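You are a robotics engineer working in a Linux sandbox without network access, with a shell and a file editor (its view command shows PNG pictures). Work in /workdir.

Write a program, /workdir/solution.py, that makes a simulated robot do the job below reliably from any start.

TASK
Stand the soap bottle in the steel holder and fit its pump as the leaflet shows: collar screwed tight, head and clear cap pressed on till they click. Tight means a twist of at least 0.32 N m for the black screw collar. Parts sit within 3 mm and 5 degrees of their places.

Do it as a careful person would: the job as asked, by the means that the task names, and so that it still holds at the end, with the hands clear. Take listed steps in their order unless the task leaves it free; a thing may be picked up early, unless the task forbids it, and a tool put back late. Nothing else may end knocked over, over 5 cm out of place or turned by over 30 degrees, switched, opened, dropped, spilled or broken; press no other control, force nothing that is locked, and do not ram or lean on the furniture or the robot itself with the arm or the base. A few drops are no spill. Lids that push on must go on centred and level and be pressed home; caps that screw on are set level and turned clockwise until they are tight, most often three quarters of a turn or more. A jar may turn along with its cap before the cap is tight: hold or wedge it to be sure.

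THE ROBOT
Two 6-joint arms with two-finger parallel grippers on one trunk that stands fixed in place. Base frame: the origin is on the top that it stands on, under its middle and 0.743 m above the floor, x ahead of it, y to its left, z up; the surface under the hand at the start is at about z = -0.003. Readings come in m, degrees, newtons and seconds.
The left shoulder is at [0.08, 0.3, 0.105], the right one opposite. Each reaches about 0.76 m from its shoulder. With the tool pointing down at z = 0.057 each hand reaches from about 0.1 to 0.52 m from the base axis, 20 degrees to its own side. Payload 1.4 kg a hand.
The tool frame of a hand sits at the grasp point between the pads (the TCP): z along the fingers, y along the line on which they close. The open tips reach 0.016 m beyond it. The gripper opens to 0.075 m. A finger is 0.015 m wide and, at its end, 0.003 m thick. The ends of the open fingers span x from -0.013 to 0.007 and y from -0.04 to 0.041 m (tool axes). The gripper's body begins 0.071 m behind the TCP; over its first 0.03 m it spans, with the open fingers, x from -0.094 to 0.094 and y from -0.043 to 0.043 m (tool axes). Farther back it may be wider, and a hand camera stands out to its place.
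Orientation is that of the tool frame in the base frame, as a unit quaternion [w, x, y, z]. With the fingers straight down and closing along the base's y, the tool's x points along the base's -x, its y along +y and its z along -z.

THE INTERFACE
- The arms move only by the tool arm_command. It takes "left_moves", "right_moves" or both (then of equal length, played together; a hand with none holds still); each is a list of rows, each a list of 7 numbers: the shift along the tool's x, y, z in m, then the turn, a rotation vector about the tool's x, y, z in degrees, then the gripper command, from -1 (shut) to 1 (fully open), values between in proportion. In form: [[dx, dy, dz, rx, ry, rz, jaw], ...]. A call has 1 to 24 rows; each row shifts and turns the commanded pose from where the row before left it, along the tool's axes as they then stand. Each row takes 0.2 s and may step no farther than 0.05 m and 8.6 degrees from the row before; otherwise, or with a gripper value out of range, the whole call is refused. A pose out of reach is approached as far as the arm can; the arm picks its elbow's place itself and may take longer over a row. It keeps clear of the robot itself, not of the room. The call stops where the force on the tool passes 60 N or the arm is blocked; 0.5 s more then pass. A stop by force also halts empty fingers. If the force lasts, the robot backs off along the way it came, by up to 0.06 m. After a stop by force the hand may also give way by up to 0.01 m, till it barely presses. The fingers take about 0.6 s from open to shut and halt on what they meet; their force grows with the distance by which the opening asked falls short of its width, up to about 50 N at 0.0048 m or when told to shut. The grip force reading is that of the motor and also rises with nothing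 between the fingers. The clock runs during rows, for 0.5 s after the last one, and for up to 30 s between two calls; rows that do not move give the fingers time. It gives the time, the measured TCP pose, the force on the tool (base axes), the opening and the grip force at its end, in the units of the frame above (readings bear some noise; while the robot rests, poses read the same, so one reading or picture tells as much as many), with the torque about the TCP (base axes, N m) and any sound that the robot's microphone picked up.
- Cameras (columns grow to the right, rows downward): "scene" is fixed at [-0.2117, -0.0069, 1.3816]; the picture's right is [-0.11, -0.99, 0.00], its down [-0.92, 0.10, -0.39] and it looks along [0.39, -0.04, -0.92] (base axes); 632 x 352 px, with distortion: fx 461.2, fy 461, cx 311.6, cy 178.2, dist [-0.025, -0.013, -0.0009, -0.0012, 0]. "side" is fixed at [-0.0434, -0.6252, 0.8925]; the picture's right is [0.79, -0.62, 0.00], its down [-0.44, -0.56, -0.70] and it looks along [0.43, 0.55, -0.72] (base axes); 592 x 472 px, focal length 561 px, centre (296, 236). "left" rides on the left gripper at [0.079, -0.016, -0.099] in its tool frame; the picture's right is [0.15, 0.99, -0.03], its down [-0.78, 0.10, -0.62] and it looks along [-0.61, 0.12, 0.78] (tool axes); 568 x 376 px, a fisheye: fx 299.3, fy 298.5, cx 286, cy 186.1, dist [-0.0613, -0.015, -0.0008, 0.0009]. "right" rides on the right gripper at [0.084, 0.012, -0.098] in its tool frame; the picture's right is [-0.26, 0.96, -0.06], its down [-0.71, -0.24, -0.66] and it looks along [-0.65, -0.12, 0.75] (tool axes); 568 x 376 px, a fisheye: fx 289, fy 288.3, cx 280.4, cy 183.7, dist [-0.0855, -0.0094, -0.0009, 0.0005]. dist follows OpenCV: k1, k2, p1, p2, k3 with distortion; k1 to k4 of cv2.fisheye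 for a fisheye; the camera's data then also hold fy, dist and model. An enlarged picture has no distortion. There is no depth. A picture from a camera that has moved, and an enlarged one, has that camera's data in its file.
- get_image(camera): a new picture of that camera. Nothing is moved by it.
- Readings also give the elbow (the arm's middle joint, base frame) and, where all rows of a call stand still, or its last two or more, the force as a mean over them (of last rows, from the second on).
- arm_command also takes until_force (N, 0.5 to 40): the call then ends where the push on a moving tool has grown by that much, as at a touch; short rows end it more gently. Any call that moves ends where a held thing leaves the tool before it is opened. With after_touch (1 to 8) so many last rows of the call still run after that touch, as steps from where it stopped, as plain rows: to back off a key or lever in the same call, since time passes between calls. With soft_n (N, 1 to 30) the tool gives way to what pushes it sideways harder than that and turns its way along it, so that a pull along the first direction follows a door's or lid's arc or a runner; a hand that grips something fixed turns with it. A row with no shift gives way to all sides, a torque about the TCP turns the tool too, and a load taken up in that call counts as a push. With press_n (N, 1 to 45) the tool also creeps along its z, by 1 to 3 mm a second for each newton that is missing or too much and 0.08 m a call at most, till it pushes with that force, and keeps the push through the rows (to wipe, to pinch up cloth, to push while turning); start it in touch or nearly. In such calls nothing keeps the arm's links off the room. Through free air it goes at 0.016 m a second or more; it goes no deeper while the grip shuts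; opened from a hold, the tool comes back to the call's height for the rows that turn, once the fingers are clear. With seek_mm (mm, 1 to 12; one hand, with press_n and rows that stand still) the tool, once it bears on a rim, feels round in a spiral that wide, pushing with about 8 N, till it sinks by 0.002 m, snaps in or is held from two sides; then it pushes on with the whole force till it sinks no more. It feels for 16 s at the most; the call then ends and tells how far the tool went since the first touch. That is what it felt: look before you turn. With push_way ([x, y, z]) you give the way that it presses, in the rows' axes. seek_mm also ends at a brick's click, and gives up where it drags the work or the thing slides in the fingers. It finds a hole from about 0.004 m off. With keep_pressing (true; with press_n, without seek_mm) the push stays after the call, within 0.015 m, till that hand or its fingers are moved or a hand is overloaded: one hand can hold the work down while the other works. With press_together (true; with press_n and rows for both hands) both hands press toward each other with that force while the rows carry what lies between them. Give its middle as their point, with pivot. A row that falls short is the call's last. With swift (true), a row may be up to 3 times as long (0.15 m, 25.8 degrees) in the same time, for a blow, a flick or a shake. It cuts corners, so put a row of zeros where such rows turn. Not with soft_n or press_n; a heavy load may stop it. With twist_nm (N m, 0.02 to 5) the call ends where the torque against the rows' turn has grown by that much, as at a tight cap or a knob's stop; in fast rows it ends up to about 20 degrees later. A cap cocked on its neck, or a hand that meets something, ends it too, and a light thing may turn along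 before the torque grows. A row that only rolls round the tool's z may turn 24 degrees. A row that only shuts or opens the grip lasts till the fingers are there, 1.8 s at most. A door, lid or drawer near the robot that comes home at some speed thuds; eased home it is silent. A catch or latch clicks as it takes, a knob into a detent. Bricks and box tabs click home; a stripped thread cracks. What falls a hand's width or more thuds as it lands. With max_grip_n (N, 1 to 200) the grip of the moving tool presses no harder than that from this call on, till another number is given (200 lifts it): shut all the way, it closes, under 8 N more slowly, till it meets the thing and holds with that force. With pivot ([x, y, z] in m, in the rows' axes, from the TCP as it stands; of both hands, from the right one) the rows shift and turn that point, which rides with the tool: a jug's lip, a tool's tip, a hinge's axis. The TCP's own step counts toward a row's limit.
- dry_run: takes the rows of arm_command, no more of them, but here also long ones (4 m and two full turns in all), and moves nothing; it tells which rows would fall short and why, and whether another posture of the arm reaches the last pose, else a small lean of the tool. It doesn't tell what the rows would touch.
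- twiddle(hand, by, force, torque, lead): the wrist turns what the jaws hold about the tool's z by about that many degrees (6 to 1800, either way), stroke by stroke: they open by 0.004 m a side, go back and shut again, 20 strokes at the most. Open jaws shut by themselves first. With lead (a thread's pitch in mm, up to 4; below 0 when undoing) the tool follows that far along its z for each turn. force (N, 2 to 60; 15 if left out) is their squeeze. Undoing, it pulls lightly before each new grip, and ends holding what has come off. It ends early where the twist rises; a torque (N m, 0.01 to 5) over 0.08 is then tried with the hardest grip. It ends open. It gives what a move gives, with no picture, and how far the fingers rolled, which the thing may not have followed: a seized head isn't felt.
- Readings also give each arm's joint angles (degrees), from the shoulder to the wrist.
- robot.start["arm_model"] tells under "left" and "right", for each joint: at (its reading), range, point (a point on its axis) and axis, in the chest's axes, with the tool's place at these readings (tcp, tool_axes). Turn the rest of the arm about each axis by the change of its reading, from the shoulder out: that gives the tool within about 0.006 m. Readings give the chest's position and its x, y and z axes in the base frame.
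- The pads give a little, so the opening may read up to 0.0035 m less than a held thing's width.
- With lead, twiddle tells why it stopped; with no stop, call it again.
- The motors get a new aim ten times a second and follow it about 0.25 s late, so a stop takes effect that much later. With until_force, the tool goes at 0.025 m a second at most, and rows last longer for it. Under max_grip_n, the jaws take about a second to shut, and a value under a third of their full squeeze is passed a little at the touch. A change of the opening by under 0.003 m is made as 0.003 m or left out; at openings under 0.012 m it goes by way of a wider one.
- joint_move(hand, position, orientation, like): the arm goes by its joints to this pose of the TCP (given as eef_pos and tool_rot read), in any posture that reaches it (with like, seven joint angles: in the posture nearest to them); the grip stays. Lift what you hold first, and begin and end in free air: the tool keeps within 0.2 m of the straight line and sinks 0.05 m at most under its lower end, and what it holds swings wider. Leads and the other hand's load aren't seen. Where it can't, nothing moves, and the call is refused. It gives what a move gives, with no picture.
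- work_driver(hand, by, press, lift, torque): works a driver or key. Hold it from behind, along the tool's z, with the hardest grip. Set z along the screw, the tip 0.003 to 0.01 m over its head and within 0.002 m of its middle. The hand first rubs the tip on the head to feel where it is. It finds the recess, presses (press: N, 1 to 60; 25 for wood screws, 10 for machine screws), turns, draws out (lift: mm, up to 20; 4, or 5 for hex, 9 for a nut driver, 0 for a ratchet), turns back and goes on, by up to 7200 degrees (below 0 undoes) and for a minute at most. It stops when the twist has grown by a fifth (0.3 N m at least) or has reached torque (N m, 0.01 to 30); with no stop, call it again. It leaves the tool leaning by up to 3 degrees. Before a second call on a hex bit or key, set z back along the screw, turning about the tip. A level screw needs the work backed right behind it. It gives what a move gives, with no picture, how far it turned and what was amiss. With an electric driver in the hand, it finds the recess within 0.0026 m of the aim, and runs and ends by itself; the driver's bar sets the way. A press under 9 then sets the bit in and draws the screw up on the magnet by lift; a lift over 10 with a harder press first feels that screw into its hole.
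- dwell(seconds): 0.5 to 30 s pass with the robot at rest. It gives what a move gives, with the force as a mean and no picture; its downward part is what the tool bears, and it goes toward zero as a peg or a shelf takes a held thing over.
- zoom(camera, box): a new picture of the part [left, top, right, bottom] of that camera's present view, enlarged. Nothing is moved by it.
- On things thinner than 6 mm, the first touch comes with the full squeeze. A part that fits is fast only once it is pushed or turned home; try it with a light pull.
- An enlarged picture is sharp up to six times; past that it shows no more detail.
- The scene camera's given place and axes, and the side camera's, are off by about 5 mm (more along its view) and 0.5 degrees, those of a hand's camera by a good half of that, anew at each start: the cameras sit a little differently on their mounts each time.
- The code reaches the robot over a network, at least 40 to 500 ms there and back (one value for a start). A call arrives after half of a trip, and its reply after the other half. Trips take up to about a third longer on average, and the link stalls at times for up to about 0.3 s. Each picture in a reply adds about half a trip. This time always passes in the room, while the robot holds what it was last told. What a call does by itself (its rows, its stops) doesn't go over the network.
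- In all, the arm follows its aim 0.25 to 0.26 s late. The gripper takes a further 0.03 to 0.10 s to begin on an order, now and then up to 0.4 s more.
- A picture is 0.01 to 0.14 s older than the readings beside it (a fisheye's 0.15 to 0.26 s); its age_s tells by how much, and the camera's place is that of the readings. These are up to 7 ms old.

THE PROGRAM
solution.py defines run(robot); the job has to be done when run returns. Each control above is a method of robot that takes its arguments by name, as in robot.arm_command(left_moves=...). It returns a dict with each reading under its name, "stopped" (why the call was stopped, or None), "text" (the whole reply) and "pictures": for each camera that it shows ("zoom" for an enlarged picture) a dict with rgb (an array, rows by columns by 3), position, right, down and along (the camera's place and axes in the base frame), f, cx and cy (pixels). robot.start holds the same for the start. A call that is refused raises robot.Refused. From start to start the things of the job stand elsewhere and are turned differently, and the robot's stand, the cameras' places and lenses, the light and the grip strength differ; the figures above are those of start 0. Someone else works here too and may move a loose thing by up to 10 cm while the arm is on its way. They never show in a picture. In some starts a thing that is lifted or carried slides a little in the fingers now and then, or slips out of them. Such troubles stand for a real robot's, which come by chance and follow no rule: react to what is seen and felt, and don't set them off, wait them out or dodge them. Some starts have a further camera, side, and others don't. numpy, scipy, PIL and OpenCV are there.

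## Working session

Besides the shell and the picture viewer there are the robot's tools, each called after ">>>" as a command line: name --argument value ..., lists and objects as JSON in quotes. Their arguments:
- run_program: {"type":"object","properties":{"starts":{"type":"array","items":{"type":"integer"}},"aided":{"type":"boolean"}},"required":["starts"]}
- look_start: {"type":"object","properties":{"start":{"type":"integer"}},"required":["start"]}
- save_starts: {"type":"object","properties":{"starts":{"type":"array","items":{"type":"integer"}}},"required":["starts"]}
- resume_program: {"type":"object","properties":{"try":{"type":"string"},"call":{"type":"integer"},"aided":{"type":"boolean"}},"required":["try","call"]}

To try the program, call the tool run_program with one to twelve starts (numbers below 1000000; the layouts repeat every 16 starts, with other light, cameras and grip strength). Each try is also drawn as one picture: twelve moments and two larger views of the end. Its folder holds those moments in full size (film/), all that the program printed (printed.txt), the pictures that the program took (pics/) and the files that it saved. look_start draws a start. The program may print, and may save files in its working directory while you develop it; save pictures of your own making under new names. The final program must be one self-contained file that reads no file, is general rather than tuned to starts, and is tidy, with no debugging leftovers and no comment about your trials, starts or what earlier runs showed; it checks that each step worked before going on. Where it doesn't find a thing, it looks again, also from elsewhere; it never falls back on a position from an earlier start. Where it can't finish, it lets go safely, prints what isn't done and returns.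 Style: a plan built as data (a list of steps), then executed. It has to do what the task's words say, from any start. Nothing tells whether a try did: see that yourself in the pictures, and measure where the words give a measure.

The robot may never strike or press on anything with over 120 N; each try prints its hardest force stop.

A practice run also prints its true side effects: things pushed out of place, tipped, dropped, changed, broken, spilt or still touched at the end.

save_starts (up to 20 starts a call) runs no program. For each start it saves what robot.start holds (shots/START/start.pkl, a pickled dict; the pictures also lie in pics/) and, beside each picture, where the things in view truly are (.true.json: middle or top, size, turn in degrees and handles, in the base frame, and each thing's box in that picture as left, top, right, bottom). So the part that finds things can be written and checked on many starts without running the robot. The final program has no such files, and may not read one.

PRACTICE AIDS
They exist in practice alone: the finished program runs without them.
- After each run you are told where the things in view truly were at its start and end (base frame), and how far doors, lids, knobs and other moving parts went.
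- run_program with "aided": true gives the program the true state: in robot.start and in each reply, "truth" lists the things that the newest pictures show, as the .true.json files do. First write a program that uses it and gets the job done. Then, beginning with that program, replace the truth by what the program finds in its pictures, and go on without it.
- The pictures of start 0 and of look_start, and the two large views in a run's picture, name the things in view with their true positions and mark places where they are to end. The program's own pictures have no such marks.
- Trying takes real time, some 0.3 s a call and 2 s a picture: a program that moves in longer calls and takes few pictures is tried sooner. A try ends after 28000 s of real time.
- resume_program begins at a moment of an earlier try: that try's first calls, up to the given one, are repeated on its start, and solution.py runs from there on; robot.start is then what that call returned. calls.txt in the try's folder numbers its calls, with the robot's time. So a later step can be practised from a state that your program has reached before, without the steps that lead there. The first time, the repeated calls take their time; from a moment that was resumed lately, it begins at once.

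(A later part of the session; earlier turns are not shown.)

```bash
cd /workdir && cat src/70_bench.py src/75_survey.py src/80_calib.py src/82_inspect.py
```

```text
# ---------------------------------------------------------------- the table and ways across it

PARK = np.array([0, -25, -15, 70, 0, 0]) * DEG
ROOMY = 0.03  # more room than this is as good as any


def least_gap(bodies, obstacles, floor=-np.inf):
    """The least room that bodies have beyond their berths."""
    points = np.vstack([apply(body.frame, body.shape.skin) for body in bodies])
    berths = np.concatenate([np.full(len(body.shape.skin), body.shape.berth) for body in bodies])
    least = min(ROOMY, np.min(points[:, 2] - floor - berths))
    for shape, frame in obstacles:
        local = apply(inv(frame), points)
        near = norm(local - shape.middle, axis=1) < shape.radius + least + berths
        if near.any():
            least = min(least, np.min(shape.gaps(local[near]) - berths[near]))
    return least


class Bench:
    """The robot and all that is known about the table before it."""

    def __init__(self, robot):
        self.robot = robot
        self.arms = [Arm(robot, name) for name in ("left", "right")]
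        self.cameras = {name: camera_pose(picture) for name, picture in robot.start["pictures"].items()
                        if name in ("scene", "side")}
        self.stand = Body(stand_shape([arm.chain.base for arm in self.arms]), np.eye(4))
        self.things = all_things()
        self.stack = [self.things["holder"]]  # what is put together so far, from the bottom up
        self.table, self.scale = 0.0, 1.0

    def other(self, arm):
        return self.arms[arm is self.arms[0]]

    def nearest_first(self, point):
        return sorted(self.arms, key=lambda arm: norm(arm.chain.base - point))

    def resting(self, but=()):
        """The things whose places are known and that no hand holds."""
        left_out = [*but, *(arm.load for arm in self.arms)]
        return [thing for thing in self.things.values()
                if thing.pose is not None and thing not in left_out]

    def ground(self, point):
        """The point of the table or of a board that lies under a point."""
        boards = [thing for thing in self.resting() if thing.name in ("rack", "board")]
        low = np.array([*point[:2], self.table + 2 * MM])
        raised = any(board.shape.gaps(apply(inv(board.body().frame), [low]))[0] < 0 for board in boards)
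        return np.array([*point[:2], self.table + raised * 7.6 * MM * self.scale])

    def obstacles(self, arm, but=()):
        other = self.other(arm)
        held = [other.load.body(other.tool @ other.hold)] if other.load else []
        return [*(thing.body() for thing in self.resting(but)), self.stand,
                *other.bodies(other.q, other.opening), *held]

    def room(self, arm, q, obstacles, opening=None, laden=False):
        """The least room that an arm has in a posture, with its load if laden."""
        upper, *bodies = arm.bodies(q, arm.opening if opening is None else opening)
        tool = bodies[2].frame
        if laden and arm.load:
            bodies.append(arm.load.body(tool @ arm.hold))
        camera = apply(tool @ arm.mount, [[0, 0, -0.02]])
        own = min(link.shape.gaps(apply(inv(link.frame), camera))[0] for link in (upper, bodies[0]))
        ahead = (place(tool @ inv(Chain.TOOL)) - arm.chain.base) @ axis(turn_z(q[0]), 0)
        return min(least_gap(bodies, obstacles, self.table), least_gap(bodies[2:], [upper]),
                   own - 0.03, ahead - 0.02)

    def route(self, arm, goal):
        """Postures to pass on the way to a goal: the lowest way that keeps clear."""
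        obstacles = self.obstacles(arm)
        ends = [(q, self.room(arm, q, obstacles, laden=True)) for q in (arm.q, goal)]

        def passable(q, wanted):
            if arm.load is self.things["bottle"] and axis(arm.tool_at(q) @ arm.hold)[2] < 0.94:
                return False
            wanted = min(wanted, *(room - 2 * MM + 0.04 * norm(q - end) for end, room in ends))
            return self.room(arm, q, obstacles, laden=True) > wanted
        lifts = [(0, 0), (6, 0), (12, 0), (20, 0), (8, 12), (30, 0), (15, 20), (25, 30), (45, 15)]
        for wanted, (up, back) in itertools.product((0.02, 0.006), lifts):
            lift = np.array([0, -back, -up, up + back, 0, 0]) * DEG
            raised = [np.clip(q + lift, Chain.LOW + 3 * DEG, Chain.HIGH - 3 * DEG) for q, _ in ends]
            stops = [*raised, goal] if up else [goal]
            if all(passable(q, wanted) for start, end in zip([arm.q, *stops], stops)
                   for q in arm.spaced(start, end, 0.5)):
                return stops
        return None

    def travel(self, arm, goal):
        """Takes an arm to a posture through free air."""
        stops = self.route(arm, goal)
        if stops is None:
            raise Setback(f"there is no clear way for the {arm.name} arm")
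        for stop in stops:
            arm.follow(arm.spaced(arm.q, stop, 0.5 if arm.load else 1.0))

    def park(self, arm, outward=45):
        """Raises an arm and turns it to its own side."""
        goal = PARK + [math.copysign(1, arm.chain.base[1]) * outward * DEG, 0, 0, 0, 0, 0]
        if np.abs(goal - arm.q).max() > 2 * DEG:
            self.travel(arm, goal)
        arm.drift = np.eye(4)

    def look_from(self, arm, point, distance, cost, avoid=()):
        """Aims a hand's camera at a point, along the free line of sight whose cost is least."""
        lens, options = place(arm.mount), []
        arm.grip(arm.WIDEST)
        sight = unit([0.02, 0, 0.016] - lens)
        for swing, lean, roll in itertools.product(range(-120, 121, 15), range(0, 76, 15), range(-90, 91, 45)):
            tool = hand_pose((0, 0, 0), arm.bearing(point) + swing * DEG, lean * DEG, roll * DEG)
            q = arm.joints(at(point - apply(tool, lens + distance * sight), tool), 3 * DEG)
            if q is not None:
                options.append((cost(apply(tool, sight)) + 0.12 * norm(q[4:]) + 0.05 * norm(q - arm.q), q))
        obstacles = self.obstacles(arm) + list(avoid)
        for _, q in sorted(options, key=lambda option: option[0]):
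            eye = place(arm.tool_at(q) @ arm.mount)
            near = point + 0.045 * unit(eye - point)
            if (self.room(arm, q, obstacles) > 0.018
                    and not any(shape.hides(apply(inv(frame), [near]), apply(inv(frame), eye), 6 * MM)[0]
                                for shape, frame in obstacles) and self.route(arm, q)):
                self.travel(arm, q)
                return True
        return False

    def view(self, arm, point, radius, subjects):
        """A hand's view of some things; all else that is known may hide them."""
        view = arm.view(point, radius)
        other = self.other(arm)
        view.fixtures = [(thing.body(), 1.5 * MM) for thing in self.resting(subjects)
                         if thing.name not in ("board", "leaflet")]
        view.fixtures += [(body, 1.5 * MM) for body in other.bodies(other.q, other.opening)[3:]]
        if arm.load and arm.load not in subjects:
            view.riders.append((arm.load.body(inv(arm.mount) @ arm.hold), 2 * MM))
        return view


def slanted(facing, descent):
    """A cost for lines of sight: how far they are off the one with that heading and descent."""
    return functools.partial(angle_between, axis(turn_z(facing) @ turn_y(descent), 0))
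# ---------------------------------------------------------------- finding the things

FIELD = np.array([[-0.05, -0.56], [0.70, 0.48]])  # the corners of the part of the table that is searched


def plan_view(robot, name, camera, scale=1500):
    """The table as a fixed camera sees it, pieced together and redrawn as a plan."""
    whole = robot.get_image(camera=name)["pictures"][name]
    xs, ys = (np.arange(far, near, -1 / scale) for near, far in FIELD.T)
    points = apply(inv(camera), np.dstack([*np.meshgrid(xs, ys, indexing="ij"), np.outer(xs, 0 * ys)]))
    pixels = lens_pixels(whole, points)
    rough = sample(whole["rgb"], pixels).astype(np.float32)
    size = np.array(whole["rgb"].shape[1::-1])
    tile = size * whole["f"] / (scale * norm(place(camera) - [*FIELD.mean(axis=0), 0]))
    low, high = (np.clip(bound(pixels, axis=(0, 1)), 0, size) for bound in (np.min, np.max))
    counts = np.ceil((high - low) / tile / 0.97).astype(int)
    plan = rough.copy()
    for corner in itertools.product(*map(np.linspace, low, np.maximum(high - tile, low), counts)):
        box = np.r_[corner, np.minimum(corner + tile, size)]
        if np.all((pixels[::8, ::8] > box[:2]) & (pixels[::8, ::8] < box[2:]), axis=2).sum() > 30:
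            part = robot.zoom(camera=name, box=box.tolist())["pictures"]["zoom"]
            within = lens_pixels(part, points)
            inside = np.all((within > 0) & (within < np.array(part["rgb"].shape[1::-1]) - 1), axis=2)
            values = sample(part["rgb"], within)[inside]
            plan[inside] = values * np.median(rough[inside] / (values + 0.5), axis=0)
    eye = place(camera)
    cy, cx = (FIELD[1] - eye[:2]) * scale
    return View({"rgb": np.uint8(np.minimum(plan, 255)), "f": scale * eye[2], "cx": cx, "cy": cy},
                at(eye, turn_z(-90 * DEG) @ turn_x(math.pi)))


def outlooks(bench):
    """Views of the table, one after the other, for as long as more are wanted."""
    for arm in bench.arms:
        bench.park(arm)
    yield plan_view(bench.robot, "scene", bench.cameras["scene"])


def find(bench, view, thing):
    """Where a view shows a thing best: its score and pose."""
    rack = bench.things["rack"]
    if thing.name == "pump" and rack.pose is not None:
        score, pose = refine(view, thing, shift(*apply(rack.body().frame, POST * MM)), 3)
        if score > 0.42:
            return 1.0, pose
    step = 0.12 * view.pose[2, 3]
    spots = block(*(np.arange(near + step / 2, far, step) for near, far in FIELD.T), [bench.table])
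    for score, pose, *_ in search(view, thing, spots[view.holds(view.pixels(spots))], 0.55 * step):
        middle = thing.middle(pose)
        if not any(other.shape.gaps(apply(inv(other.body().frame), [middle]))[0] < 0 for other in bench.resting([thing])):
            return score, pose
    return 0.0, None


def survey(bench):
    for view in outlooks(bench):
        bench.last = view
        view.blank([bench.stand, *(body for arm in bench.arms for body in arm.bodies(arm.q, arm.opening))], 5)
        for thing in bench.things.values():
            if thing.pose is None:
                thing.score, thing.pose = find(bench, view, thing)
            if thing.pose is not None:
                view.blank([thing.body()], 2)
                view.fixtures.append((thing.body(), -0.5 * MM))
# ---------------------------------------------------------------- measuring the arms by their cameras

LANDMARKS = ("holder", "rack", "board")


def doubts(distance, angle):
    """Spreads for the six steps of a pose, from mm and degrees."""
    return [distance * MM] * 3 + [angle * DEG] * 3


def resect(view, bodies, point, distance, angle):
    """Corrects a view's camera, about a point, till it sees bodies where they are: a Match."""
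    start = np.r_[-slide(view, bodies, point, 3 * distance * MM), 0, 0, 0]
    reaches = [4 + 5 * angle] * 3 + [4 + 2 * angle] * 2 + [5, 4, 3, 2]
    return fit([view], lambda values: ([about(point, from_steps(values)) @ view.pose], bodies),
               doubts(distance, angle), reaches, start)


def find_mount(arm, views):
    """Finds where a hand's camera sits, from (view, opening) pairs that show its fingers."""
    found = []
    for view, opening in views:
        view.pose, view.riders = arm.mount, []
        match = resect(view, both_fingers(finger_edges(opening > 0.05), np.eye(4), opening), np.zeros(3), 3.5, 0.3)
        found.append(match)
    arm.found = found
    arm.mount = from_steps(np.median([match.values for match in found], axis=0)) @ arm.mount


def calibrate(bench):
    """Looks at holder and boards from several sides and works out the joints' offsets, the
    table's height and the parts' size."""
    marks = [bench.things[name] for name in LANDMARKS]
    shots = []
    for arm in bench.arms:
        near, far = sorted(marks[1:], key=lambda mark: norm(place(mark.pose) - arm.chain.base))
        fingers = []
        for mark, swing, descent, distance in (
                (near, -50, 50, 0.25), (near, 50, 50, 0.3), (marks[0], 60, 45, 0.24), (far, 0, 30, 0.34),
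                (marks[0], 0, 25, 0.36), (marks[0], 0, 50, 0.22), (marks[0], -60, 45, 0.27)):
            point = apply(mark.pose, [0, 0, 0.03])
            sight = slanted(arm.bearing(point) + swing * DEG, descent * DEG)
            if bench.look_from(arm, point, distance, sight):
                shots.append((arm, arm.q, bench.view(arm, point, 0.13, marks), point))
                if len(fingers) < 3:
                    fingers.append((arm.view(apply(arm.tool, [0, 0, -0.015]), 0.065), arm.opening))
        find_mount(arm, fingers)
        bench.park(arm)
    bench.shots = shots
    adjust(bench, marks, shots)


def adjust(bench, marks, shots):
    """Fits joint offsets, table height, size and landmarks to all shots at once."""
    flat = [at([*place(mark.pose)[:2], 0], turn_z(heading(axis(mark.pose, 0)))) for mark in marks]
    spreads = [[1.5 * DEG] * 12, [0.01, 0.025, 0.025, 0.025], [0.012, 0.012, 2 * DEG] * len(marks),
               doubts(8, 0.5), doubts(1.2, 0.25) * len(shots)]
    cuts = np.cumsum([len(spread) for spread in spreads])[:-1]

    def arrange(values):
        offsets, (table, grown, *sides), moves, scene, errors = np.split(values, cuts)
        bench.table, bench.scale = table, 1 + grown
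        for arm, offset in zip(bench.arms, offsets.reshape(2, 6)):
            arm.offset = offset
        for mark, pose, (x, y, yaw) in zip(marks, flat, moves.reshape(-1, 3)):
            mark.pose = shift(x, y, table) @ pose @ turn_z(yaw)
            mark.size = np.diag([*np.add(sides, 1), 1, 1]) if mark.name == "board" else scaled(1 + grown)
        cameras = [about(point, from_steps(error)) @ arm.tool_at(q) @ arm.mount
                   for (arm, q, _, point), error in zip(shots, errors.reshape(-1, 6))]
        return [*cameras, bench.last.pose @ from_steps(scene)], [mark.body() for mark in marks]
    start = [np.zeros(cuts[-1])]
    bodies = [mark.body(pose) for mark, pose in zip(marks, flat)]
    bench.first = []
    for arm, q, view, point in shots:
        view.pose = arm.tool_at(q) @ arm.mount
        bench.first.append(resect(view, bodies, point, 15, 3))
        start.append(bench.first[-1].values)
    bench.last.fixtures = [(thing.body(), 1.5 * MM) for thing in bench.resting(marks)]
    match = fit([view for _, _, view, _ in shots] + [bench.last], arrange, np.concatenate(spreads),
                (12, 8, 6, 4, 3, 2), np.concatenate(start))
    cameras, _ = arrange(match.values)
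    bench.match, bench.cams = match, cameras
    correction = cameras[-1] @ inv(bench.last.pose)
    bench.cameras["scene"] = correction @ bench.cameras["scene"]
    for thing in bench.resting(marks):
        pose = correction @ thing.pose
        ray = thing.middle(pose) - place(cameras[-1])
        if thing.name == "pump":
            sink = pose[2, 3] - bench.table - POST[2] * MM * bench.scale
        else:
            sink = thing.heights(pose)[0] - bench.ground(thing.middle(pose))[2]
        thing.pose = shift(*-ray * sink / ray[2]) @ pose
        thing.size = scaled(bench.scale if thing.name != "leaflet" else 1)
# ---------------------------------------------------------------- close looks

def lay(views, cameras, part, pose, spread, others=()):
    """Fits a part, and other things that stay about put, to several views at once.

    Gives the Match and the poses of the cameras, of the part and of the others.
    """
    middle = part.middle(pose)
    starts = ([(middle, camera, doubts(1.0 if len(views) > 1 or others else 0.05, 0.2)) for camera in cameras]
              + [(middle, pose, spread)]
              + [(other.middle(), other.pose, [*doubts(0.4, 0.01)[:5], 2 * DEG]) for other in others])

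    def poses(values):
        return [about(point, from_steps(steps)) @ start
                for (point, start, _), steps in zip(starts, values.reshape(-1, 6))]

    def arrange(values):
        found = poses(values)
        return found[:len(views)], list(map(Thing.body, (part, *others), found[len(views):]))
    match = fit(views, arrange, np.ravel([start[2] for start in starts]), (14, 12, 10, 8, 6, 5, 4, 3, 2))
    return match, poses(match.values)


def correct(view, things, point):
    """Sets a view's camera right by known things, if they show well enough: the correction."""
    match = resect(view, list(map(Thing.body, things)), point, 3, 0.4)
    correction = about(point, from_steps(match.values * (match.score > 0.35)))
    view.pose = correction @ view.pose
    return correction


def crossing(views, points):
    """The point nearest to each view's line of sight through its point."""
    across = [np.eye(3) - 0.999 * np.outer(ray, ray)
              for ray in unit(np.array(points) - [place(view.pose) for view in views])]
    return np.linalg.solve(sum(across), sum(map(np.dot, across, points)))


def lid_sign(view, cap, pose):
    """How clearly a view shows the inner rim of the cap's closed end where a pose puts it."""
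    frame = cap.body(pose).frame
    eye, signs = apply(inv(frame), place(view.pose)), [0.0]
    for height in np.arange(46, 48.1, 0.5):
        rim = ring(16.35, height, 96) * MM
        rim = rim[rim[:, :2] @ unit(eye[:2]) * np.sign(rim[0, 2] - eye[2]) > 3 * MM]
        pixels, normals = edge_pixels(view.lens, inv(view.pose) @ frame, rim, np.cross(UP, rim))
        outside, inside = sample(view.smooth, [pixels + 2 * normals, pixels - 2 * normals])
        signs.append(norm(np.median(outside - inside, axis=0)))
    return max(signs)


def recognise(views, part, point):
    """How a part rests near a point: the Match, its pose, and whether that is beyond doubt."""
    poses = [at(point - part.middle(rest), rest) for rest in part.fine_rests + part.rare_rests]
    guesses = []
    for results in zip(*(sweep(view, part, poses, 0.022, 60, by_colour=0) for view in views)):
        scores, slid = zip(*results)
        middles = list(map(part.middle, slid))
        guesses.append((sum(scores), shift(*crossing(views, middles) - middles[0]) @ slid[0]))
    found = []
    for _, pose in best_first(guesses):
        if len(found) < 8 and sum(axis(pose) @ axis(other) > 0.9 for _, other in found) < 3:
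            match, poses = lay(views, [view.pose for view in views], part, pose, doubts(3, 8))
            found.append((match, poses[-1]))
    match, pose = max(found, key=lambda entry: entry[0].support)
    if not part.shape.opaque:
        ways = pose, about(part.middle(pose), turn(math.pi * axis(pose, 0))) @ pose
        (more, pose), (less, _) = best_first((sum(lid_sign(view, part, way) for view in views), way) for way in ways)
        return match, pose, more > 1.8 * less + 0.015
    rivals = [rival.support for rival, other in found if axis(pose) @ axis(other) < 0.9]
    return match, pose, match.support > 12 + max(rivals, default=0)


def close_view(bench, part, point, earlier):
    """A hand's view of a point from another side than earlier views, set right by the landmarks."""
    def cost(sight):
        apart = [angle_between(sight, point - place(view.pose)) for view in earlier]
        return abs(angle_between(sight, -UP) - 45 * DEG) - min([55 * DEG, *apart])
    marks = [bench.things[name] for name in LANDMARKS]
    for arm in bench.nearest_first(point):
        bench.park(bench.other(arm))
        if bench.look_from(arm, point, 0.19 + part.shape.radius, cost):
            correction = correct(bench.view(arm, point, 0.12, marks), marks, point)
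            view = bench.view(arm, point, part.shape.radius + 0.022, [part])
            view.pose = correction @ view.pose
            return view
    return None


def inspect(bench, part):
    """Looks at a part from nearby till it is clear how it rests; False if it isn't there."""
    views, point = [], part.middle()
    while len(views) < 4:
        views.append(close_view(bench, part, point, views))
        if views[-1] is None:
            return False
        if len(views) > 1:
            match, pose, sure = recognise(views[-3:], part, point)
            if match.scores[-1].max() > 0.33 and match.score > 0.4:
                part.pose, point = pose, part.middle(pose)
                if sure:
                    return True
            elif match.scores.max() < 0.4 or len(views) > 2:
                return False
    return False


def measure(bench, arms, part, tilt, stack=()):
    """Measures a part that is in or under the first of the hands, with the stack if it is over it."""
    arm, subjects = arms[0], [part, *stack]
    if arm.load is part:
        part.pose = arm.tool @ arm.hold
    point = (part.middle() + stack[-1].top) / 2 if stack else part.middle()
    radius = norm(part.middle() - point) + min(part.shape.radius, 0.05) + 0.016
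    views = [bench.view(viewer, point, radius, subjects) for viewer in arms]
    starts = [([view.pose for view in views], part.pose)]
    if stack:
        for view in views:
            correct(view, stack, point)
        starts.append(([view.pose for view in views],
                       views[0].pose @ inv(arm.mount) @ arm.hold if arm.load is part else part.pose))
    cameras, pose = starts[-1]
    middle = part.middle(pose)
    slid = crossing(views, [middle + slide(view, [part.body(pose)], middle, 0.012) for view in views])
    starts.append((cameras, shift(*slid - middle) @ pose))
    match, poses = max((lay(views, cameras, part, pose, [*doubts(3, tilt)[:5], 4 * DEG], stack)
                        for cameras, pose in starts), key=lambda result: result[0].support)
    seen = match.scores.max(axis=0)
    if seen[0] < 0.3 or stack and seen[1:].max() < 0.35:
        raise Setback(f"the {part.name if seen[0] < 0.3 else stack[-1].name} isn't seen where it should be")
    for viewer, camera in zip(arms, poses if stack else ()):
        viewer.drift = camera @ inv(viewer.tool @ viewer.mount) @ viewer.drift
    for thing, pose in zip(subjects, poses[len(arms):]):
        thing.pose = pose
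    if arm.load is part:
        arm.hold = inv(arm.tool) @ part.pose
```

```bash
cd /workdir && cat src/85_grasp.py src/88_fitting.py
```

```text
# ---------------------------------------------------------------- taking parts and putting them down

PADS = np.array([1, 0, 8]) * MM  # the middle of the pads' ends, in the tool's frame
CLEARANCE = 16 * MM  # how much wider than a part the fingers open
LEANS = np.arange(-30, 52, 3) * DEG


def pads_at(point, facing, lean):
    return hand_pose(point, facing, lean) @ shift(*-PADS)


def width_of(part):
    return part.grip.width * MM * part.size[0, 0]


def choices(bench, arm, options, lift, opening, but=(), margin=4 * DEG):
    """Of (cost, tool) options, the tools that the arm can come down to from above, easiest first."""
    obstacles, queue = bench.obstacles(arm, but), []
    for number, (cost, tool) in enumerate(options):
        postures = (arm.joints(shift(z=up) @ tool, margin) for up in (lift, lift / 2, 0.01, 0))
        postures = list(itertools.takewhile(lambda q: q is not None, postures))
        if len(postures) == 4:
            cost += abs(angle_between(axis(tool), -UP) - 12 * DEG) + 0.3 * norm(postures[-1][4:])
            heapq.heappush(queue, (cost, number, tool, postures))
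    while queue:
        cost, number, tool, postures = heapq.heappop(queue)
        if not postures:
            yield tool
        elif bench.room(arm, postures.pop(), obstacles, opening) > 0:
            room = min(bench.room(arm, q, obstacles, opening) for q in postures)
            if room > MM:
                heapq.heappush(queue, (cost + 150 * max(0.009 - room, 0), number, tool, []))


def grasps(part):
    """Tool poses at which a part can be taken as it rests; the fingers close across its axis."""
    along = axis(part.pose)
    if abs(along[2]) > 0.7:
        frame = part.pose if along[2] > 0 else part.pose @ turn_x(math.pi)
        sides, leans = part.grip.sides, LEANS[::2]
    else:
        frame, sides, leans = turn_z(heading(along)), (0, 180), LEANS
    floor = part.heights()[0] + 2.5 * MM
    for height, side, lean in itertools.product(part.grip.heights, sides, leans):
        tool = at(part.on_axis(height), frame) @ pads_at((0, 0, 0), side * DEG, lean)
        tips = apply(tool, block((-5, 7), (0,), (16,)) * MM)[:, 2].min()
        yield 0.01 * height, shift(z=max(floor - tips, 0)) @ tool


def seat_pose(bench, part, height, spin):
    """The pose of a part on the axis of its base, turned by a spin against the bottle."""
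    bottle = bench.stack[:2][-1]
    return at(bench.things[part.seat.base].on_axis(height), turn_z(heading(axis(bottle.pose, 0)) + spin))


def ways_to_seat(bench, arm, part, hold, margin=4 * DEG):
    """Tool poses at which a part, held so, rests in its seat."""
    seat = part.seat
    tools = (seat_pose(bench, part, seat.rest, spin * DEG) @ inv(hold) for spin in range(0, 360, seat.period))
    options = [(0, tool) for tool in tools if angle_between(axis(tool), -UP) < seat.lean * DEG - margin]
    lift = (seat.stops[0] - seat.rest) * MM * bench.scale
    return choices(bench, arm, options, lift, width_of(part) + CLEARANCE, [part], margin)


def free_spots(bench, arm, part):
    """The roomiest level places within easy reach."""
    things = [thing.body() for thing in bench.resting([part]) if thing.name != "board"] + [bench.stand]
    found = []
    for swing, reach in itertools.product(range(-40, 41, 10), np.arange(0.18, 0.37, 0.03)):
        spot = bench.ground(arm.chain.base + reach * axis(turn_z(swing * DEG), 0))
        if all(bench.ground(spot + beside)[2] == spot[2] for beside in ring(part.shape.radius + 0.012, 0, 8)):
            room = min(shape.gaps(apply(inv(frame), [spot + 0.01 * UP]))[0] for shape, frame in things)
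            found.append((min(room, 0.12) - 0.15 * norm(spot - part.middle()), spot))
    return [spot for _, spot in best_first(found)[:5]]


def ways_to_rest(bench, arm, part, hold, tilt, spots):
    """Tool poses at which a part, held so, touches the ground and settles with about that tilt."""
    options = []
    for spot, swing, lean in itertools.product(spots, range(-90, 91, 30), LEANS):
        tool = hand_pose(spot, arm.bearing(spot) + swing * DEG, lean)
        off = abs(angle_between(axis(tool @ hold), UP) - tilt)
        if off < 23 * DEG:
            foot = np.r_[part.middle(tool @ hold)[:2], part.heights(tool @ hold)[0]]
            options.append((5 * off, shift(*spot - foot) @ tool))
    return choices(bench, arm, options, 0.04, width_of(part) + CLEARANCE, [part])


def next_tilt(part):
    """A part that can't go straight to its seat is first rested a quarter turn nearer to upright."""
    return 90 * DEG if part.tilt > 135 * DEG else 0.0


def plan_grasp(bench, part):
    """An arm, its tool pose on the part, and whether that grasp serves to seat the part."""
    opening, tilt = width_of(part) + CLEARANCE, next_tilt(part)
    for direct, arm in itertools.product((True, False), bench.nearest_first(part.middle())):
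        bench.park(bench.other(arm))
        options = list(grasps(part))
        if not direct:
            spots = free_spots(bench, arm, part)
            options = [(5 * min(abs(angle_between(axis(hand_pose(UP, 0, lean) @ inv(tool) @ part.pose), UP) - tilt)
                                for lean in LEANS[1:-1:2]), tool) for _, tool in options]
        for tool in choices(bench, arm, options, part.grip.lift * MM, opening, [part]):
            hold = inv(tool) @ part.pose
            ways = (ways_to_seat(bench, arm, part, hold) if direct
                    else ways_to_rest(bench, arm, part, hold, tilt, spots))
            if next(ways, None) is not None:
                return arm, tool, direct
    raise Setback(f"no hand can take the {part.name} where it is")


def pick(bench, arm, part, tool):
    """Comes down on a part, following it by eye, grips it and lifts it."""
    grip, width = part.grip, width_of(part)
    bench.travel(arm, arm.needed(shift(z=0.04) @ tool))
    arm.grip(width + CLEARANCE)
    for height in (0.02, 0, 0):
        before = part.pose
        measure(bench, [arm], part, 0.05)
        tool = part.pose @ inv(before) @ tool
        if norm(place(tool) + height * UP - place(arm.tool)) > 4 * MM:
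            arm.line(shift(z=height) @ tool)
    arm.settle(tool, PADS, MM, 5)
    arm.grip(width - grip.squeeze * MM, grip.force)
    if not width - 5 * MM < arm.opening < width + 6 * MM:
        raise Setback(f"the fingers did not close on the {part.name}")
    arm.load, arm.hold, arm.source = part, inv(arm.tool) @ part.pose, part.pose
    arm.rise(grip.lift * MM)
    measure(bench, [arm], part, 4)


def let_go(arm, lift):
    arm.relax()
    arm.grip(max(arm.opening, width_of(arm.load)) + CLEARANCE)
    arm.load.pose, arm.load = arm.tool @ arm.hold, None
    arm.rise(lift)


def put_down(bench, arm, tool, lift):
    bench.travel(arm, arm.needed(shift(z=lift) @ tool))
    arm.line(shift(z=-3 * MM) @ tool, 4 * MM, free=False)
    let_go(arm, 0.04)


def fetch(bench, part):
    """Takes a part so that it can be seated, standing it up on the table first if need be: the arm."""
    for _ in range(4):
        locate(bench, part)
        arm, tool, direct = plan_grasp(bench, part)
        tilt = next_tilt(part)
        pick(bench, arm, part, tool)
        if direct:
            return arm
        tool = next(ways_to_rest(bench, arm, part, arm.hold, tilt, free_spots(bench, arm, part)), None)
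        if tool is None:
            raise Setback(f"there is no place to stand the {part.name} up")
        put_down(bench, arm, tool, 0.04)
    raise Setback(f"the {part.name} won't stand up")
# ---------------------------------------------------------------- putting the parts together

TIP = np.array([7, 0, 16]) * MM  # the corner of the fingers that leads when the hand leans
TIGHT = 0.58  # the reading, in N m, at which the collar is tight with the joints' friction to spare
PRESS = 48  # N, the hardest push on a part that is to click
THREAD_LEAN = 14 * DEG  # with this lean the wrist stays over the collar while the hand turns


def misfit(bench, part, height):
    """How far a part is beside and above its place at a height, its tilt, and its spin off square."""
    square = seat_pose(bench, part, height, 0)
    off = place(part.pose) - place(square)
    spin = wrap(heading(axis(inv(square) @ part.pose, 0)), 90 * DEG) * (part.seat.period == 90)
    return norm(off[:2]), off[2], part.tilt, spin


def watch(bench, arm, point, tools):
    """Brings the other hand's camera to bear on a point at which an arm works: the arms that see it."""
    helper = bench.other(arm)
    own = heading(point - place(arm.tool @ arm.mount))

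    def cost(sight):
        return (abs(angle_between(sight, -UP) - 65 * DEG)
                + 0.5 * abs(abs(wrap(heading(sight) - own)) - 90 * DEG))
    swept = [body for tool in tools for body in arm.bodies(arm.needed(tool), arm.WIDEST)]
    placed = any(bench.look_from(helper, point, distance, cost, swept) for distance in (0.24, 0.3))
    return [arm, helper] if placed else [arm]


def line_up(bench, arms, part, height, within):
    """Brings a held part onto its base's axis at a height, upright and square."""
    arm = arms[0]
    for _ in range(5):
        beside, above, tilt, spin = misfit(bench, part, height)
        if beside < within and abs(above) < 2.5 * MM and max(tilt, abs(spin)) < 1.5 * DEG:
            return
        goal = at(place(seat_pose(bench, part, height, 0)),
                  turn_z(-spin) @ align(axis(part.pose), UP) @ part.pose) @ inv(arm.hold)
        if norm(place(goal) - place(arm.tool)) > 3 * MM or max(tilt, abs(spin)) > 3 * DEG:
            arm.line(goal)
        arm.settle(goal, place(arm.hold), 0.5 * within, 6)
        measure(bench, arms, part, 2, bench.stack)
    if misfit(bench, part, height)[0] > 2 * within:
        raise Setback(f"the {part.name} can't be lined up")


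def confirm(bench, arms, part, low, high):
    """Looks whether a part sits straight, between two heights; if so, it is part of the stack."""
    bench.stack = [thing for thing in bench.stack if thing is not part]
    measure(bench, arms, part, 3, bench.stack)
    beside, above, tilt, spin = misfit(bench, part, low)
    if beside > 2.6 * MM or not -1.5 < above / MM < high - low + 1.5 or max(tilt, abs(spin)) > 4.7 * DEG:
        raise Setback(f"the {part.name} sits {beside / MM:.1f} mm aside, {above / MM:.1f} mm high "
                      f"and {max(tilt, abs(spin)) / DEG:.0f} degrees off")
    part.pose = at(place(part.pose), align(axis(part.pose), UP) @ part.pose)
    bench.stack.append(part)


def set_on(bench, part):
    """Fetches a part, lowers it into its seat under the eyes of both hands, and lets it go there."""
    seat, arm = part.seat, fetch(bench, part)
    low = next(ways_to_seat(bench, arm, part, arm.hold, 2 * DEG), None)
    if low is None:
        raise Setback(f"the {part.name} can't be seated as it is held")
    lift = (seat.stops[0] - seat.rest) * MM * bench.scale
    bench.travel(arm, arm.needed(shift(z=lift) @ low))
    arms = watch(bench, arm, bench.stack[-1].top, [low])
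    measure(bench, arms, part, 4, bench.stack)
    for height in seat.stops[:-1]:
        line_up(bench, arms, part, height, (3 if height == seat.stops[0] else 1.2) * MM)
    for _ in range(3):
        line_up(bench, arms, part, seat.stops[-1], 1.0 * MM)
        arm.line(shift(z=-misfit(bench, part, seat.rest)[1]) @ arm.tool, 2 * MM, free=False)
        arm.push(place(arm.tool @ arm.hold), 3)
        measure(bench, arms, part, 2, bench.stack)
        if misfit(bench, part, seat.rest)[1] < 2 * MM:
            break
    else:
        raise Setback(f"the {part.name} doesn't go in")
    part.clicked = arm.push(place(part.pose), seat.push)
    let_go(arm, min(lift, 0.04))
    confirm(bench, arms, part, seat.home, seat.rest)
    withdraw(bench, arms)


def withdraw(bench, arms):
    for arm in reversed(arms):
        bench.park(arm)


def press_on(bench, part):
    """Presses on the top of a part with the fingertips till it clicks."""
    gap = 0.5 * width_of(part) - 5 * MM
    for arm in bench.nearest_first(part.top):
        options = [(0, hand_pose(part.top, arm.bearing(part.top) + swing * DEG, lean * DEG) @ shift(*-TIP))
                   for swing in range(-60, 61, 20) for lean in range(6, 40, 3)]
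        tool = next(choices(bench, arm, options, 0.025, gap, [part, bench.stack[-2]]), None)
        if tool is not None:
            break
    else:
        raise Setback(f"no hand can reach the top of the {part.name}")
    bench.travel(arm, arm.needed(shift(z=0.025) @ tool))
    arms = watch(bench, arm, part.middle(), [tool])
    arm.grip(gap)
    for _ in range(2):
        if part.clicked:
            break
        for height in (8 * MM, 3 * MM):
            measure(bench, arms, part, 2, bench.stack[:-1])
            tool = shift(*part.top + height * UP - apply(tool, TIP)) @ tool
            arm.line(tool)
        arm.settle(tool, TIP)
        arm.line(shift(z=-3 * MM) @ tool, free=False)
        part.clicked = arm.push(part.top, PRESS)
        arm.relax()
        arm.line(shift(z=0.015) @ tool)
    part.pose = shift(z=-misfit(bench, part, part.seat.home)[1]) @ part.pose
    confirm(bench, arms, part, part.seat.home, part.seat.home)
    withdraw(bench, arms)


def thread_arc(bench, arm, collar, avoid):
    """The longest run of headings, clockwise, through which a hand can turn the collar."""
    obstacles = bench.obstacles(arm, bench.stack) + avoid
    point, opening = collar.on_axis(collar.grip.heights[0]), width_of(collar) + CLEARANCE

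    def usable(facing):
        postures = [arm.joints(pads_at(point + up * UP, facing, THREAD_LEAN), 3 * DEG) for up in (-0.01, 0.01)]
        return all(q is not None for q in postures) and bench.room(arm, postures[0], obstacles, opening) > 0.012
    facings = arm.bearing(point) + np.arange(90, -91, -6) * DEG
    return max((list(run) for good, run in itertools.groupby(facings, usable) if good), key=len, default=[])


def plan_screwing(bench, collar):
    """The arm that turns, its run of headings, and the other hand's pose on the holder."""
    holder, found = bench.stack[0], []
    for arm in bench.nearest_first(collar.middle()):
        helper, options = bench.other(arm), []
        for side, swing, lean, roll in itertools.product(range(4), range(-45, 46, 15), (50, 58, 66), (90, -90)):
            frame = holder.body().frame @ turn_z(side * 90 * DEG)
            point = apply(frame, np.array([-39, 0, 35]) * MM)
            tool = hand_pose(point, heading(axis(frame, 0)) + swing * DEG, lean * DEG, roll * DEG)
            options.append(((abs(swing) / 2 - lean) * DEG, tool @ shift(z=-TIP[2])))
        for tool in itertools.islice(choices(bench, helper, options, 0.025, 0, [holder]), 3):
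            arc = thread_arc(bench, arm, collar, helper.bodies(helper.needed(tool), 0))
            found.append((len(arc), arm, arc, tool))
    if not found or best_first(found)[0][0] < 8:
        raise Setback("the hands can't get at the collar and the holder together")
    return best_first(found)[0][1:]


def stroke(arm, centre, angle):
    """Turns what the hand grips clockwise by up to an angle, ever more gently; True once it is tight."""
    start, turned, slipping = arm.tool, 0.0, 0
    while turned < angle:
        step = np.clip((TIGHT - arm.torque[2]) / 0.055, 1.5, 9) * DEG
        arm.follow([arm.needed(about(centre, turn_z(-turned - step * share)) @ start) for share in (0.5, 1)],
                   free=False)
        turned += step
        slipping += arm.torque[2] > TIGHT - 0.1
        if arm.torque[2] > TIGHT or slipping > 12:
            return True
    return False


def screw_tight(bench, collar):
    """Turns the collar, stroke by stroke, till it is tight; the other hand holds the holder down."""
    arm, arc, on_holder = plan_screwing(bench, collar)
    helper = bench.other(arm)

    def on_collar(facing):
        return pads_at(collar.on_axis(collar.grip.heights[0]), facing, THREAD_LEAN)
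    helper.grip(0)
    bench.travel(helper, helper.needed(shift(z=0.025) @ on_holder))
    helper.line(shift(z=-3 * MM) @ on_holder, free=False)
    helper.push(apply(helper.tool, TIP * UP), 20)
    arm.grip(width_of(collar) + CLEARANCE)
    middle = len(arc) // 2
    bench.travel(arm, arm.needed(arm.above(on_collar(arc[middle]), 0.045)))
    measure(bench, [arm], collar, 1, bench.stack[:-1])
    arm.line(on_collar(arc[middle]))
    back, tight = arc[middle::-1], False
    for _ in range(int(1800 * DEG / (arc[0] - arc[-1]))):
        arm.follow([arm.needed(on_collar(facing)) for facing in back])
        measure(bench, [arm], collar, 1, bench.stack[:-1])
        arm.settle(on_collar(arc[0]), PADS, MM, 5)
        arm.grip(0)
        tight = stroke(arm, collar.middle(), arc[0] - arc[-1] - 6 * DEG)
        arm.relax()
        arm.grip(width_of(collar) + CLEARANCE)
        back = arc[::-1]
        if tight:
            break
    arm.rise(0.045)
    helper.relax()
    helper.rise(0.03)
    if not tight:
        raise Setback("the collar turns without getting tight")
    confirm(bench, [arm], collar, collar.seat.home, collar.seat.home)
    withdraw(bench, [helper, arm])
```

```bash
cd /workdir && cat dev/x15.py dev/dbg.py dev/mock.py dev/s.sh dev/m.py dev/ed.py dev/par.sh dev/tr.py build.sh
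```

```text
def true_pose(b,t):
    tr=TRUTH[t.name];R=turn_z(tr['yaw']*DEG)@(turn_y(90*DEG) if tr['tilt']>45 else np.eye(4))
    return at(np.array(tr['centre'])-t.middle(R),R)
def locate(b,t):
    for k in range(3):
        if t.pose is not None and inspect(b,t): return
        log('INSPECT FAILED',t.name)
        for a in b.arms: b.park(a)
        truth(b.robot);t.pose=shift(*b.off)@true_pose(b,t)
    raise Setback('not found')
def run(robot):
    b=Bench(robot);instrument(b);take(robot.start)
    try:
        for a in b.arms:
            a.line(shift(0,0,0.015)@a.tool); a.line(hand_pose(place(a.tool)+[0,0,.08],0,20*DEG),.02)
        survey(b);truth(robot)
        for n in ('bottle','pump','collar','head','cap'):
            t=b.things[n]
            if n in TRUTH and (t.pose is None or norm(t.middle()-TRUTH[n]['centre'])>.03): log('SURVEY MISSED',n);t.pose=true_pose(b,t)
        calibrate(b);b.off=b.things['holder'].middle()-TRUTH['holder']['centre']
        for f,n in ((set_on,'bottle'),(set_on,'pump'),(set_on,'collar'),(screw_tight,'collar'),(set_on,'head'),(press_on,'head'),(set_on,'cap'),(press_on,'cap')):
            f(b,b.things[n]);state(b)
    except Exception: log(traceback.format_exc()[-900:]);state(b)
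import pickle,time,traceback
np.set_printoptions(precision=2,suppress=True,linewidth=190)
LOG=open('log.txt','w')
def log(*a): print(*a,file=LOG,flush=True)
NM={'bottle board':'rack','cap board':'board'}
TRUTH={}
def take(r):
    for t in r.get('truth') or []: TRUTH[NM.get(t['name'],t['name'].split()[-1])]=t
def truth(robot):
    for c in ('side','scene'):
        if c in robot.start['pictures']: take(robot.get_image(camera=c))
def err(t,pose=None):
    if t.name not in TRUTH or (t.pose is None and pose is None): return '?'
    pose=t.pose if pose is None else pose;tr=TRUTH[t.name]
    m=apply(t.body(pose).frame,t.shape.middle);c=np.array(tr['centre'])
    if t.name=='leaflet': c=apply(at(c,turn_z(tr['yaw']*DEG)),-np.array(tr['size'])/2);m=place(pose)
    return '%s%s t%d/%d'%(t.name,((m-c)*1000).round(0).astype(int),angle_between(axis(pose),UP)/DEG,tr['tilt'])
def draw(view,bodies,cam=None):
    cam=view.pose if cam is None else cam
    im=(255*np.clip(view.rgb/np.percentile(view.rgb,99.7),0,1)**0.8).astype(np.uint8)
    for b in bodies:
        P,D=visible_edges(b,place(cam),bodies,view.screens(cam))
        for u in lens_pixels(view.lens,apply(inv(cam)@b.frame,P)):
            if np.abs(u).max()<3000: cv2.circle(im,tuple(np.round(u*8).astype(int)),9,(255,0,0),-1,cv2.LINE_AA,3)
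    return im
def keep(name,im): cv2.imwrite(name+'.jpg',im[...,::-1])
def plain(v): return dict(pic=v.lens,T=v.pose)
CLK=[0,0];SHOT=[0];LAST={}
def state(b):
    truth(b.robot);h=np.array(TRUTH['holder']['centre'])
    log('TRUE',*['%s%s y%d t%d'%(n,((np.array(TRUTH[n]['centre'])-h*(n!='holder'))*1000).round().astype(int),TRUTH[n]['yaw'],TRUTH[n]['tilt']) for n in ('holder','bottle','pump','collar','head','cap') if n in TRUTH])
def shot(tag,views,bodies,cams):
    SHOT[0]+=1;ims=[cv2.resize(draw(v,bodies,c),(480,480)) for v,c in zip(views,cams)];keep('m%03d_%s'%(SHOT[0],tag),np.hstack(ims));return '#%d'%SHOT[0]
def instrument(b):
    G=globals();R=b.robot
    class P:
        def __getattr__(s,k):
            f=getattr(R,k)
            if k not in('arm_command','zoom','get_image','dwell'): return f
            def g(**kw):
                r=f(**kw);CLK[1]+=1;CLK[0]=r.get('clock',CLK[0])
                if r.get('stopped') or r.get('heard'): log('   !!',CLK,r.get('stopped'),r.get('heard'))
                if 'out of reach' in r['text']: log('   OOR',[l for l in r['text'].split('\n') if 'reach' in l or 'joint' in l],len(kw.get('left_moves') or kw['right_moves']),LAST.get('goal'))
                return r
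            return g
    b.robot=P()
    for a in b.arms: a.robot=b.robot
    def wrapf(name,after=None,before=None,ns=G):
        f=ns[name] if ns is G else getattr(ns,name)
        def g(*a,**k):
            if before: before(*a,**k)
            try: r=f(*a,**k)
            except Setback as e:
                if name=='measure': after(None,*a,**k)
                raise
            if after: after(r,*a,**k)
            return r
        g.__name__=name
        if ns is G: G[name]=g
        else: setattr(ns,name,g)
    def mf(part,h): m=misfit(b,part,h);return 'side %.1f z %.1f tilt %.1f spin %.1f'%(m[0]*1e3,m[1]*1e3/b.scale+h,m[2]/DEG,m[3]/DEG)
    wrapf('lay',lambda r,views,cams,part,pose,spread,others=():(LAST.get('views') is not views or r[0].support>LAST['r'][0].support) and LAST.update(r=r,views=views,things=[part,*others]))
    def am(r,bench,arms,part,tilt,stack=()):
        m,P=LAST['r'];n=len(arms);a=arms[0]
        log('  meas',CLK[1],part.name,shot(part.name,LAST['views'],[t.body(p) for t,p in zip(LAST['things'],P[n:])],P),'sc',m.scores[:,0],m.scores[:,-1] if stack else '',mf(part,0) if stack else 'at %s t%.0f'%((part.middle()*1000).round(1),part.tilt/DEG),'hold %s'%(apply(inv(a.tool),part.on_axis(part.grip.heights[0]))*1000).round(1))
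    wrapf('measure',am)
    def ar(r,views,part,point): log('  recog',CLK[1],part.name,shot('r'+part.name,views,[part.body(r[1])],[v.pose for v in views]),r[0].scores.ravel(),'sup %d'%r[0].support,r[2],(part.middle(r[1])*1000).round(),'t%d h%d'%(angle_between(axis(r[1]),UP)/DEG,heading(axis(r[1]))/DEG))
    wrapf('recognise',ar)
    wrapf('plan_grasp',lambda r,bench,part:log(' plan',part.name,r[0].name,'direct' if r[2] else 'LAYOVER','q',(r[0].joints(r[1])/DEG).round(),'lean %d'%(angle_between(axis(r[1]),-UP)/DEG)))
    wrapf('watch',lambda r,*a:log(' watch',*[(x.name,(x.q/DEG).round()) for x in r]))
    wrapf('plan_screwing',lambda r,*a:log(' screw',r[0].name,'arc',len(r[1])*6-6,'helper',(b.other(r[0]).joints(r[2])/DEG).round()))
    wrapf('push',lambda r,a,p,f:log('  push',CLK[1],f,'click' if r else '','F',a.force),ns=Arm)
    wrapf('grip',lambda r,a,w,f=200:w<a.opening-.002 and log('  gripped %.1f'%(a.opening*1000)),ns=Arm)
    wrapf('travel',None,lambda b,a,q:LAST.update(goal=((a.q/DEG).round(),(q/DEG).round())),ns=Bench)
    TQ=[]
    wrapf('note',lambda r,a,rep:TQ.append(a.torque[2]),ns=Arm)
    wrapf('stroke',lambda r,a,*k:log('  stroke',CLK[1],r,' '.join('%d'%(100*t) for t in TQ),'F',a.force),lambda *a:TQ.clear())
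    for n in ('set_on','screw_tight','press_on'): wrapf(n,None,lambda bench,part,n=n:log('==',n,part.name,CLK,'cpu %d'%time.process_time()))
"""offline kinematic run of the plan: python3 dev/mock.py layouts...  (>=100: shuffled small parts)"""
import sys,time,traceback; sys.path.insert(0,'dev')
from tr import *
import lib
np.set_printoptions(precision=0,suppress=True,linewidth=190)
NM=dict(rack='bottle board',board='cap board')
class Mock:
    def __init__(s,k):
        s.start=pickle.load(open(f'shots/{k}/start.pkl','rb'));s.r={k:v for k,v in s.start.items() if k!='pictures'};s.r.update(stopped=None,text='');s.rows=0;s.floor=0
    def arm_command(s,**kw):
        h='left' if 'left_moves' in kw else 'right';T=shift(*s.r[h+'_eef_pos']);T[:3,:3]=Rotation.from_quat(np.roll(s.r[h+'_tool_rot'],-1)).as_matrix()
        for r in kw[h+'_moves']:
            assert norm(r[:3])<.05 and norm(r[3:6])<8.6;T=T@from_steps(np.r_[r[:3],np.array(r[3:6])*DEG]);s.rows+=1
        s.r[h+'_eef_pos']=place(T);s.r[h+'_tool_rot']=np.roll(Rotation.from_matrix(T[:3,:3]).as_quat(),1);s.r[h+'_opening']=max((r[6]+1)/2*.075,s.floor);return dict(s.r)
def make(k):
    R=Mock(k%16);b=Bench(R);T=short(truths(k%16));b.scale=T['holder']['size'][0]/.106;b.table=T['holder']['foot_top_z'][0];rng=np.random.default_rng(k)
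    for a in b.arms: a.offset=rng.normal(0,1.2*DEG,6);a.SLACK=a.SLACK*0
    for n,t in b.things.items():
        tr=T[NM.get(n,n)];c=np.array(tr['centre']);Y=turn_z(tr['yaw']*DEG);t.size=scaled(b.scale if n not in('leaflet','board') else 1)
        if n=='leaflet': t.pose=at(c,Y)@shift(*-np.array(tr['size'])/2);continue
        if tr['tilt']>45: Y=Y@turn_z(math.pi*rng.integers(2))@turn_y(90*DEG)@turn_z(rng.uniform(1,5))
        t.pose=at(c-t.middle(Y),Y)
    if k>=100:
        for n in ('collar','head','cap'):
            t=b.things[n];c=t.middle()
            while True:
                Y=turn_z(rng.uniform(0,7))@turn_y(DEG*rng.choice({'cap':[90,90,90,0],'head':[0,0,90,180],'collar':[0,0,0,90,180]}[n]))@turn_z(rng.uniform(1,5));p=b.ground(c+rng.uniform(-.07,.07,3))
                t.pose=at(p-t.middle(Y)*[1,1,0]-UP*t.heights(Y)[0],Y)
                if least_gap([t.body(shift(z=.008)@t.pose)],[o.body() for o in b.resting([t])]+[b.stand])>.006: break
    return b
OUT=[]
def locate(b,t):
    V=[]
    class W: pass
    def view(a,*k): w=W();w.pose=a.tool@a.mount;return w
    b.view=view;lib.correct=lambda *a:np.eye(4)
    for i in range(2):
        V.append(close_view(b,t,t.middle(),V))
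        if V[-1] is None: raise Setback('no view')
    if angle_between(*[place(v.pose)-t.middle() for v in V])<30*DEG: OUT.append('(narrow)')
def measure(b,arms,t,tilt,stack=()):
    if arms[0].load is t: t.pose=arms[0].tool@arms[0].hold
def hook(n,f):
    g=getattr(lib,n)
    def h(*a): r=g(*a);return f(r,*a) or r
    setattr(lib,n,h)
lib.locate,lib.measure=locate,measure;Arm.push=lambda a,p,f:f>30
hook('plan_grasp',lambda r,b,t:OUT.append('%s%s%d'%(r[0].name[0].upper(),'' if r[2] else '~',angle_between(axis(r[1]),-UP)/DEG)))
hook('watch',lambda r,*a:OUT.append('MONO') if len(r)<2 else None)
hook('plan_screwing',lambda r,*a:OUT.append('%s%d'%(r[0].name[0].upper(),len(r[1])*6-6)))
def st(r,*a):
    c=B.things['collar'];c.pose=shift(z=-.004*B.scale)@c.pose;return misfit(B,c,-13)[1]<.001
hook('stroke',st)
if __name__=='__main__':
  for k in map(int,sys.argv[1:]):
    B=b=make(k);OUT.clear();t0=time.time()
    try:
        for a in b.arms:
            a.line(shift(0,0,0.015)@a.tool); a.line(hand_pose(place(a.tool)+[0,0,.08],0,20*DEG),.02)
        for a in b.arms: b.park(a)
        for f,n in ((set_on,'bottle'),(set_on,'pump'),(set_on,'collar'),(screw_tight,'collar'),(set_on,'head'),(press_on,'head'),(set_on,'cap'),(press_on,'cap')):
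            OUT.append('|'+(n[:3] if f is set_on else f.__name__[:2]));b.robot.floor=width_of(b.things[n])-.001 if f is not press_on else 0;f(b,b.things[n])
    except Setback as e: OUT.append('FAIL %s %s'%(e,[x.name for x in traceback.extract_tb(e.__traceback__)][1:]))
    print(k,*OUT,'rows',b.robot.rows,'%ds'%(time.time()-t0),flush=True)
#!/bin/sh
# summary of a run: dev/s.sh 032
cd /workdir; for d in runs/$1_*; do echo "--- $d"; grep -h "^ plan\|^ screw\|FAILED\|MISSED\|!!\|OOR\|Setback\|Error\|SETBACK\|Refused\|stroke.*True\|push.* 48 " $d/log.txt | grep -v raise | sed 's/array//g; s/  */ /g; s/\.\([] ]\)/\1/g' | cut -c1-${2:-130}; grep TRUE $d/log.txt | tail -1 | sed 's/  */ /g'; done
import sys,glob; sys.path.insert(0,'dev')
from mont import mont
r,s=sys.argv[1].split('_');d=glob.glob(f'runs/{int(r):03d}_start{s}')[0]
mont([glob.glob(f'{d}/m{int(k):03d}_*')[0] for k in sys.argv[4:]],'v/a.png',int(sys.argv[2]),float(sys.argv[3]))
def sub(f,a,b,n=1):
    import glob
    f=f if '/' in f else glob.glob(f'/workdir/src/{f}*')[0]
    s=open(f).read(); assert a in s,(f,a); open(f,'w').write(s.replace(a,b,n))
def cut(f,a,b,new):
    import glob
    f=f if '/' in f else glob.glob(f'/workdir/src/{f}*')[0]
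    s=open(f).read(); i=s.index(a); j=s.index(b,i) if b else len(s); open(f,'w').write(s[:i]+new+s[j:])
#!/bin/bash
# dev/par.sh script args... : splits args over two processes
export OMP_NUM_THREADS=1; S=$1; shift; A=(); B=(); i=0
for x in "$@"; do if ((i++%2)); then B+=($x); else A+=($x); fi; done
python3 $S "${A[@]}" > /tmp/o0 2>&1 & python3 $S "${B[@]}" > /tmp/o1 2>&1; wait; cat /tmp/o0 /tmp/o1 | sort -n -s -k1,1
import json,glob,pickle,sys; sys.path.insert(0,'dev')
from lib import *
def truths(s):
    T={}
    for f in glob.glob(f'shots/{s}/**/*.true.json',recursive=True):
        j=json.load(open(f)); j=j if isinstance(j,list) else j.get('things',j)
        for t in j: T[t['name']]=t
    return T
def short(T): return {(n if 'board' in n else n.split()[-1]):t for n,t in T.items()}
def level(d,ppm=1500,box=(-.04,.62,-.54,.46)):
    cam=camera_pose(d['lens']);eye=place(cam);pose=at(eye,turn_z(-90*DEG)@turn_x(math.pi))
    lens=dict(f=ppm*eye[2],cx=(box[3]-eye[1])*ppm,cy=(box[1]-eye[0])*ppm)
    xs=box[1]-np.arange(int((box[1]-box[0])*ppm))/ppm;ys=box[3]-np.arange(int((box[3]-box[2])*ppm))/ppm
    P=apply(inv(cam),np.dstack([*np.meshgrid(xs,ys,indexing='ij'),np.zeros((len(xs),len(ys)))]))
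    base=sample(d['lens']['rgb'],lens_pixels(d['lens'],P)).astype(np.float32);out=base.copy()
    for t in d['tiles']:
        px=lens_pixels(t,P);ok=np.all((px>0)&(px<np.array(t['rgb'].shape[1::-1])-1),axis=2)
        if ok.any(): s=sample(t['rgb'],px)[ok];out[ok]=s*np.median(base[ok]/(s+.5),axis=0)
    return View(dict(lens,rgb=np.clip(out,0,255).astype(np.uint8)),pose)
#!/bin/sh
# concatenates src/*.py (and any experiment files given) into solution.py
cd /workdir; python3 - "$@" <<'PY'
import sys,glob
parts=[open(f).read().strip('\n') for f in sorted(glob.glob('src/*.py'))]
open('dev/lib.py','w').write('\n\n\n'.join(parts)+'\n')
open('solution.py','w').write('\n\n\n'.join(parts+[open(f).read().strip('\n') for f in sys.argv[1:]])+'\n')
PY
python3 -m py_compile solution.py
```

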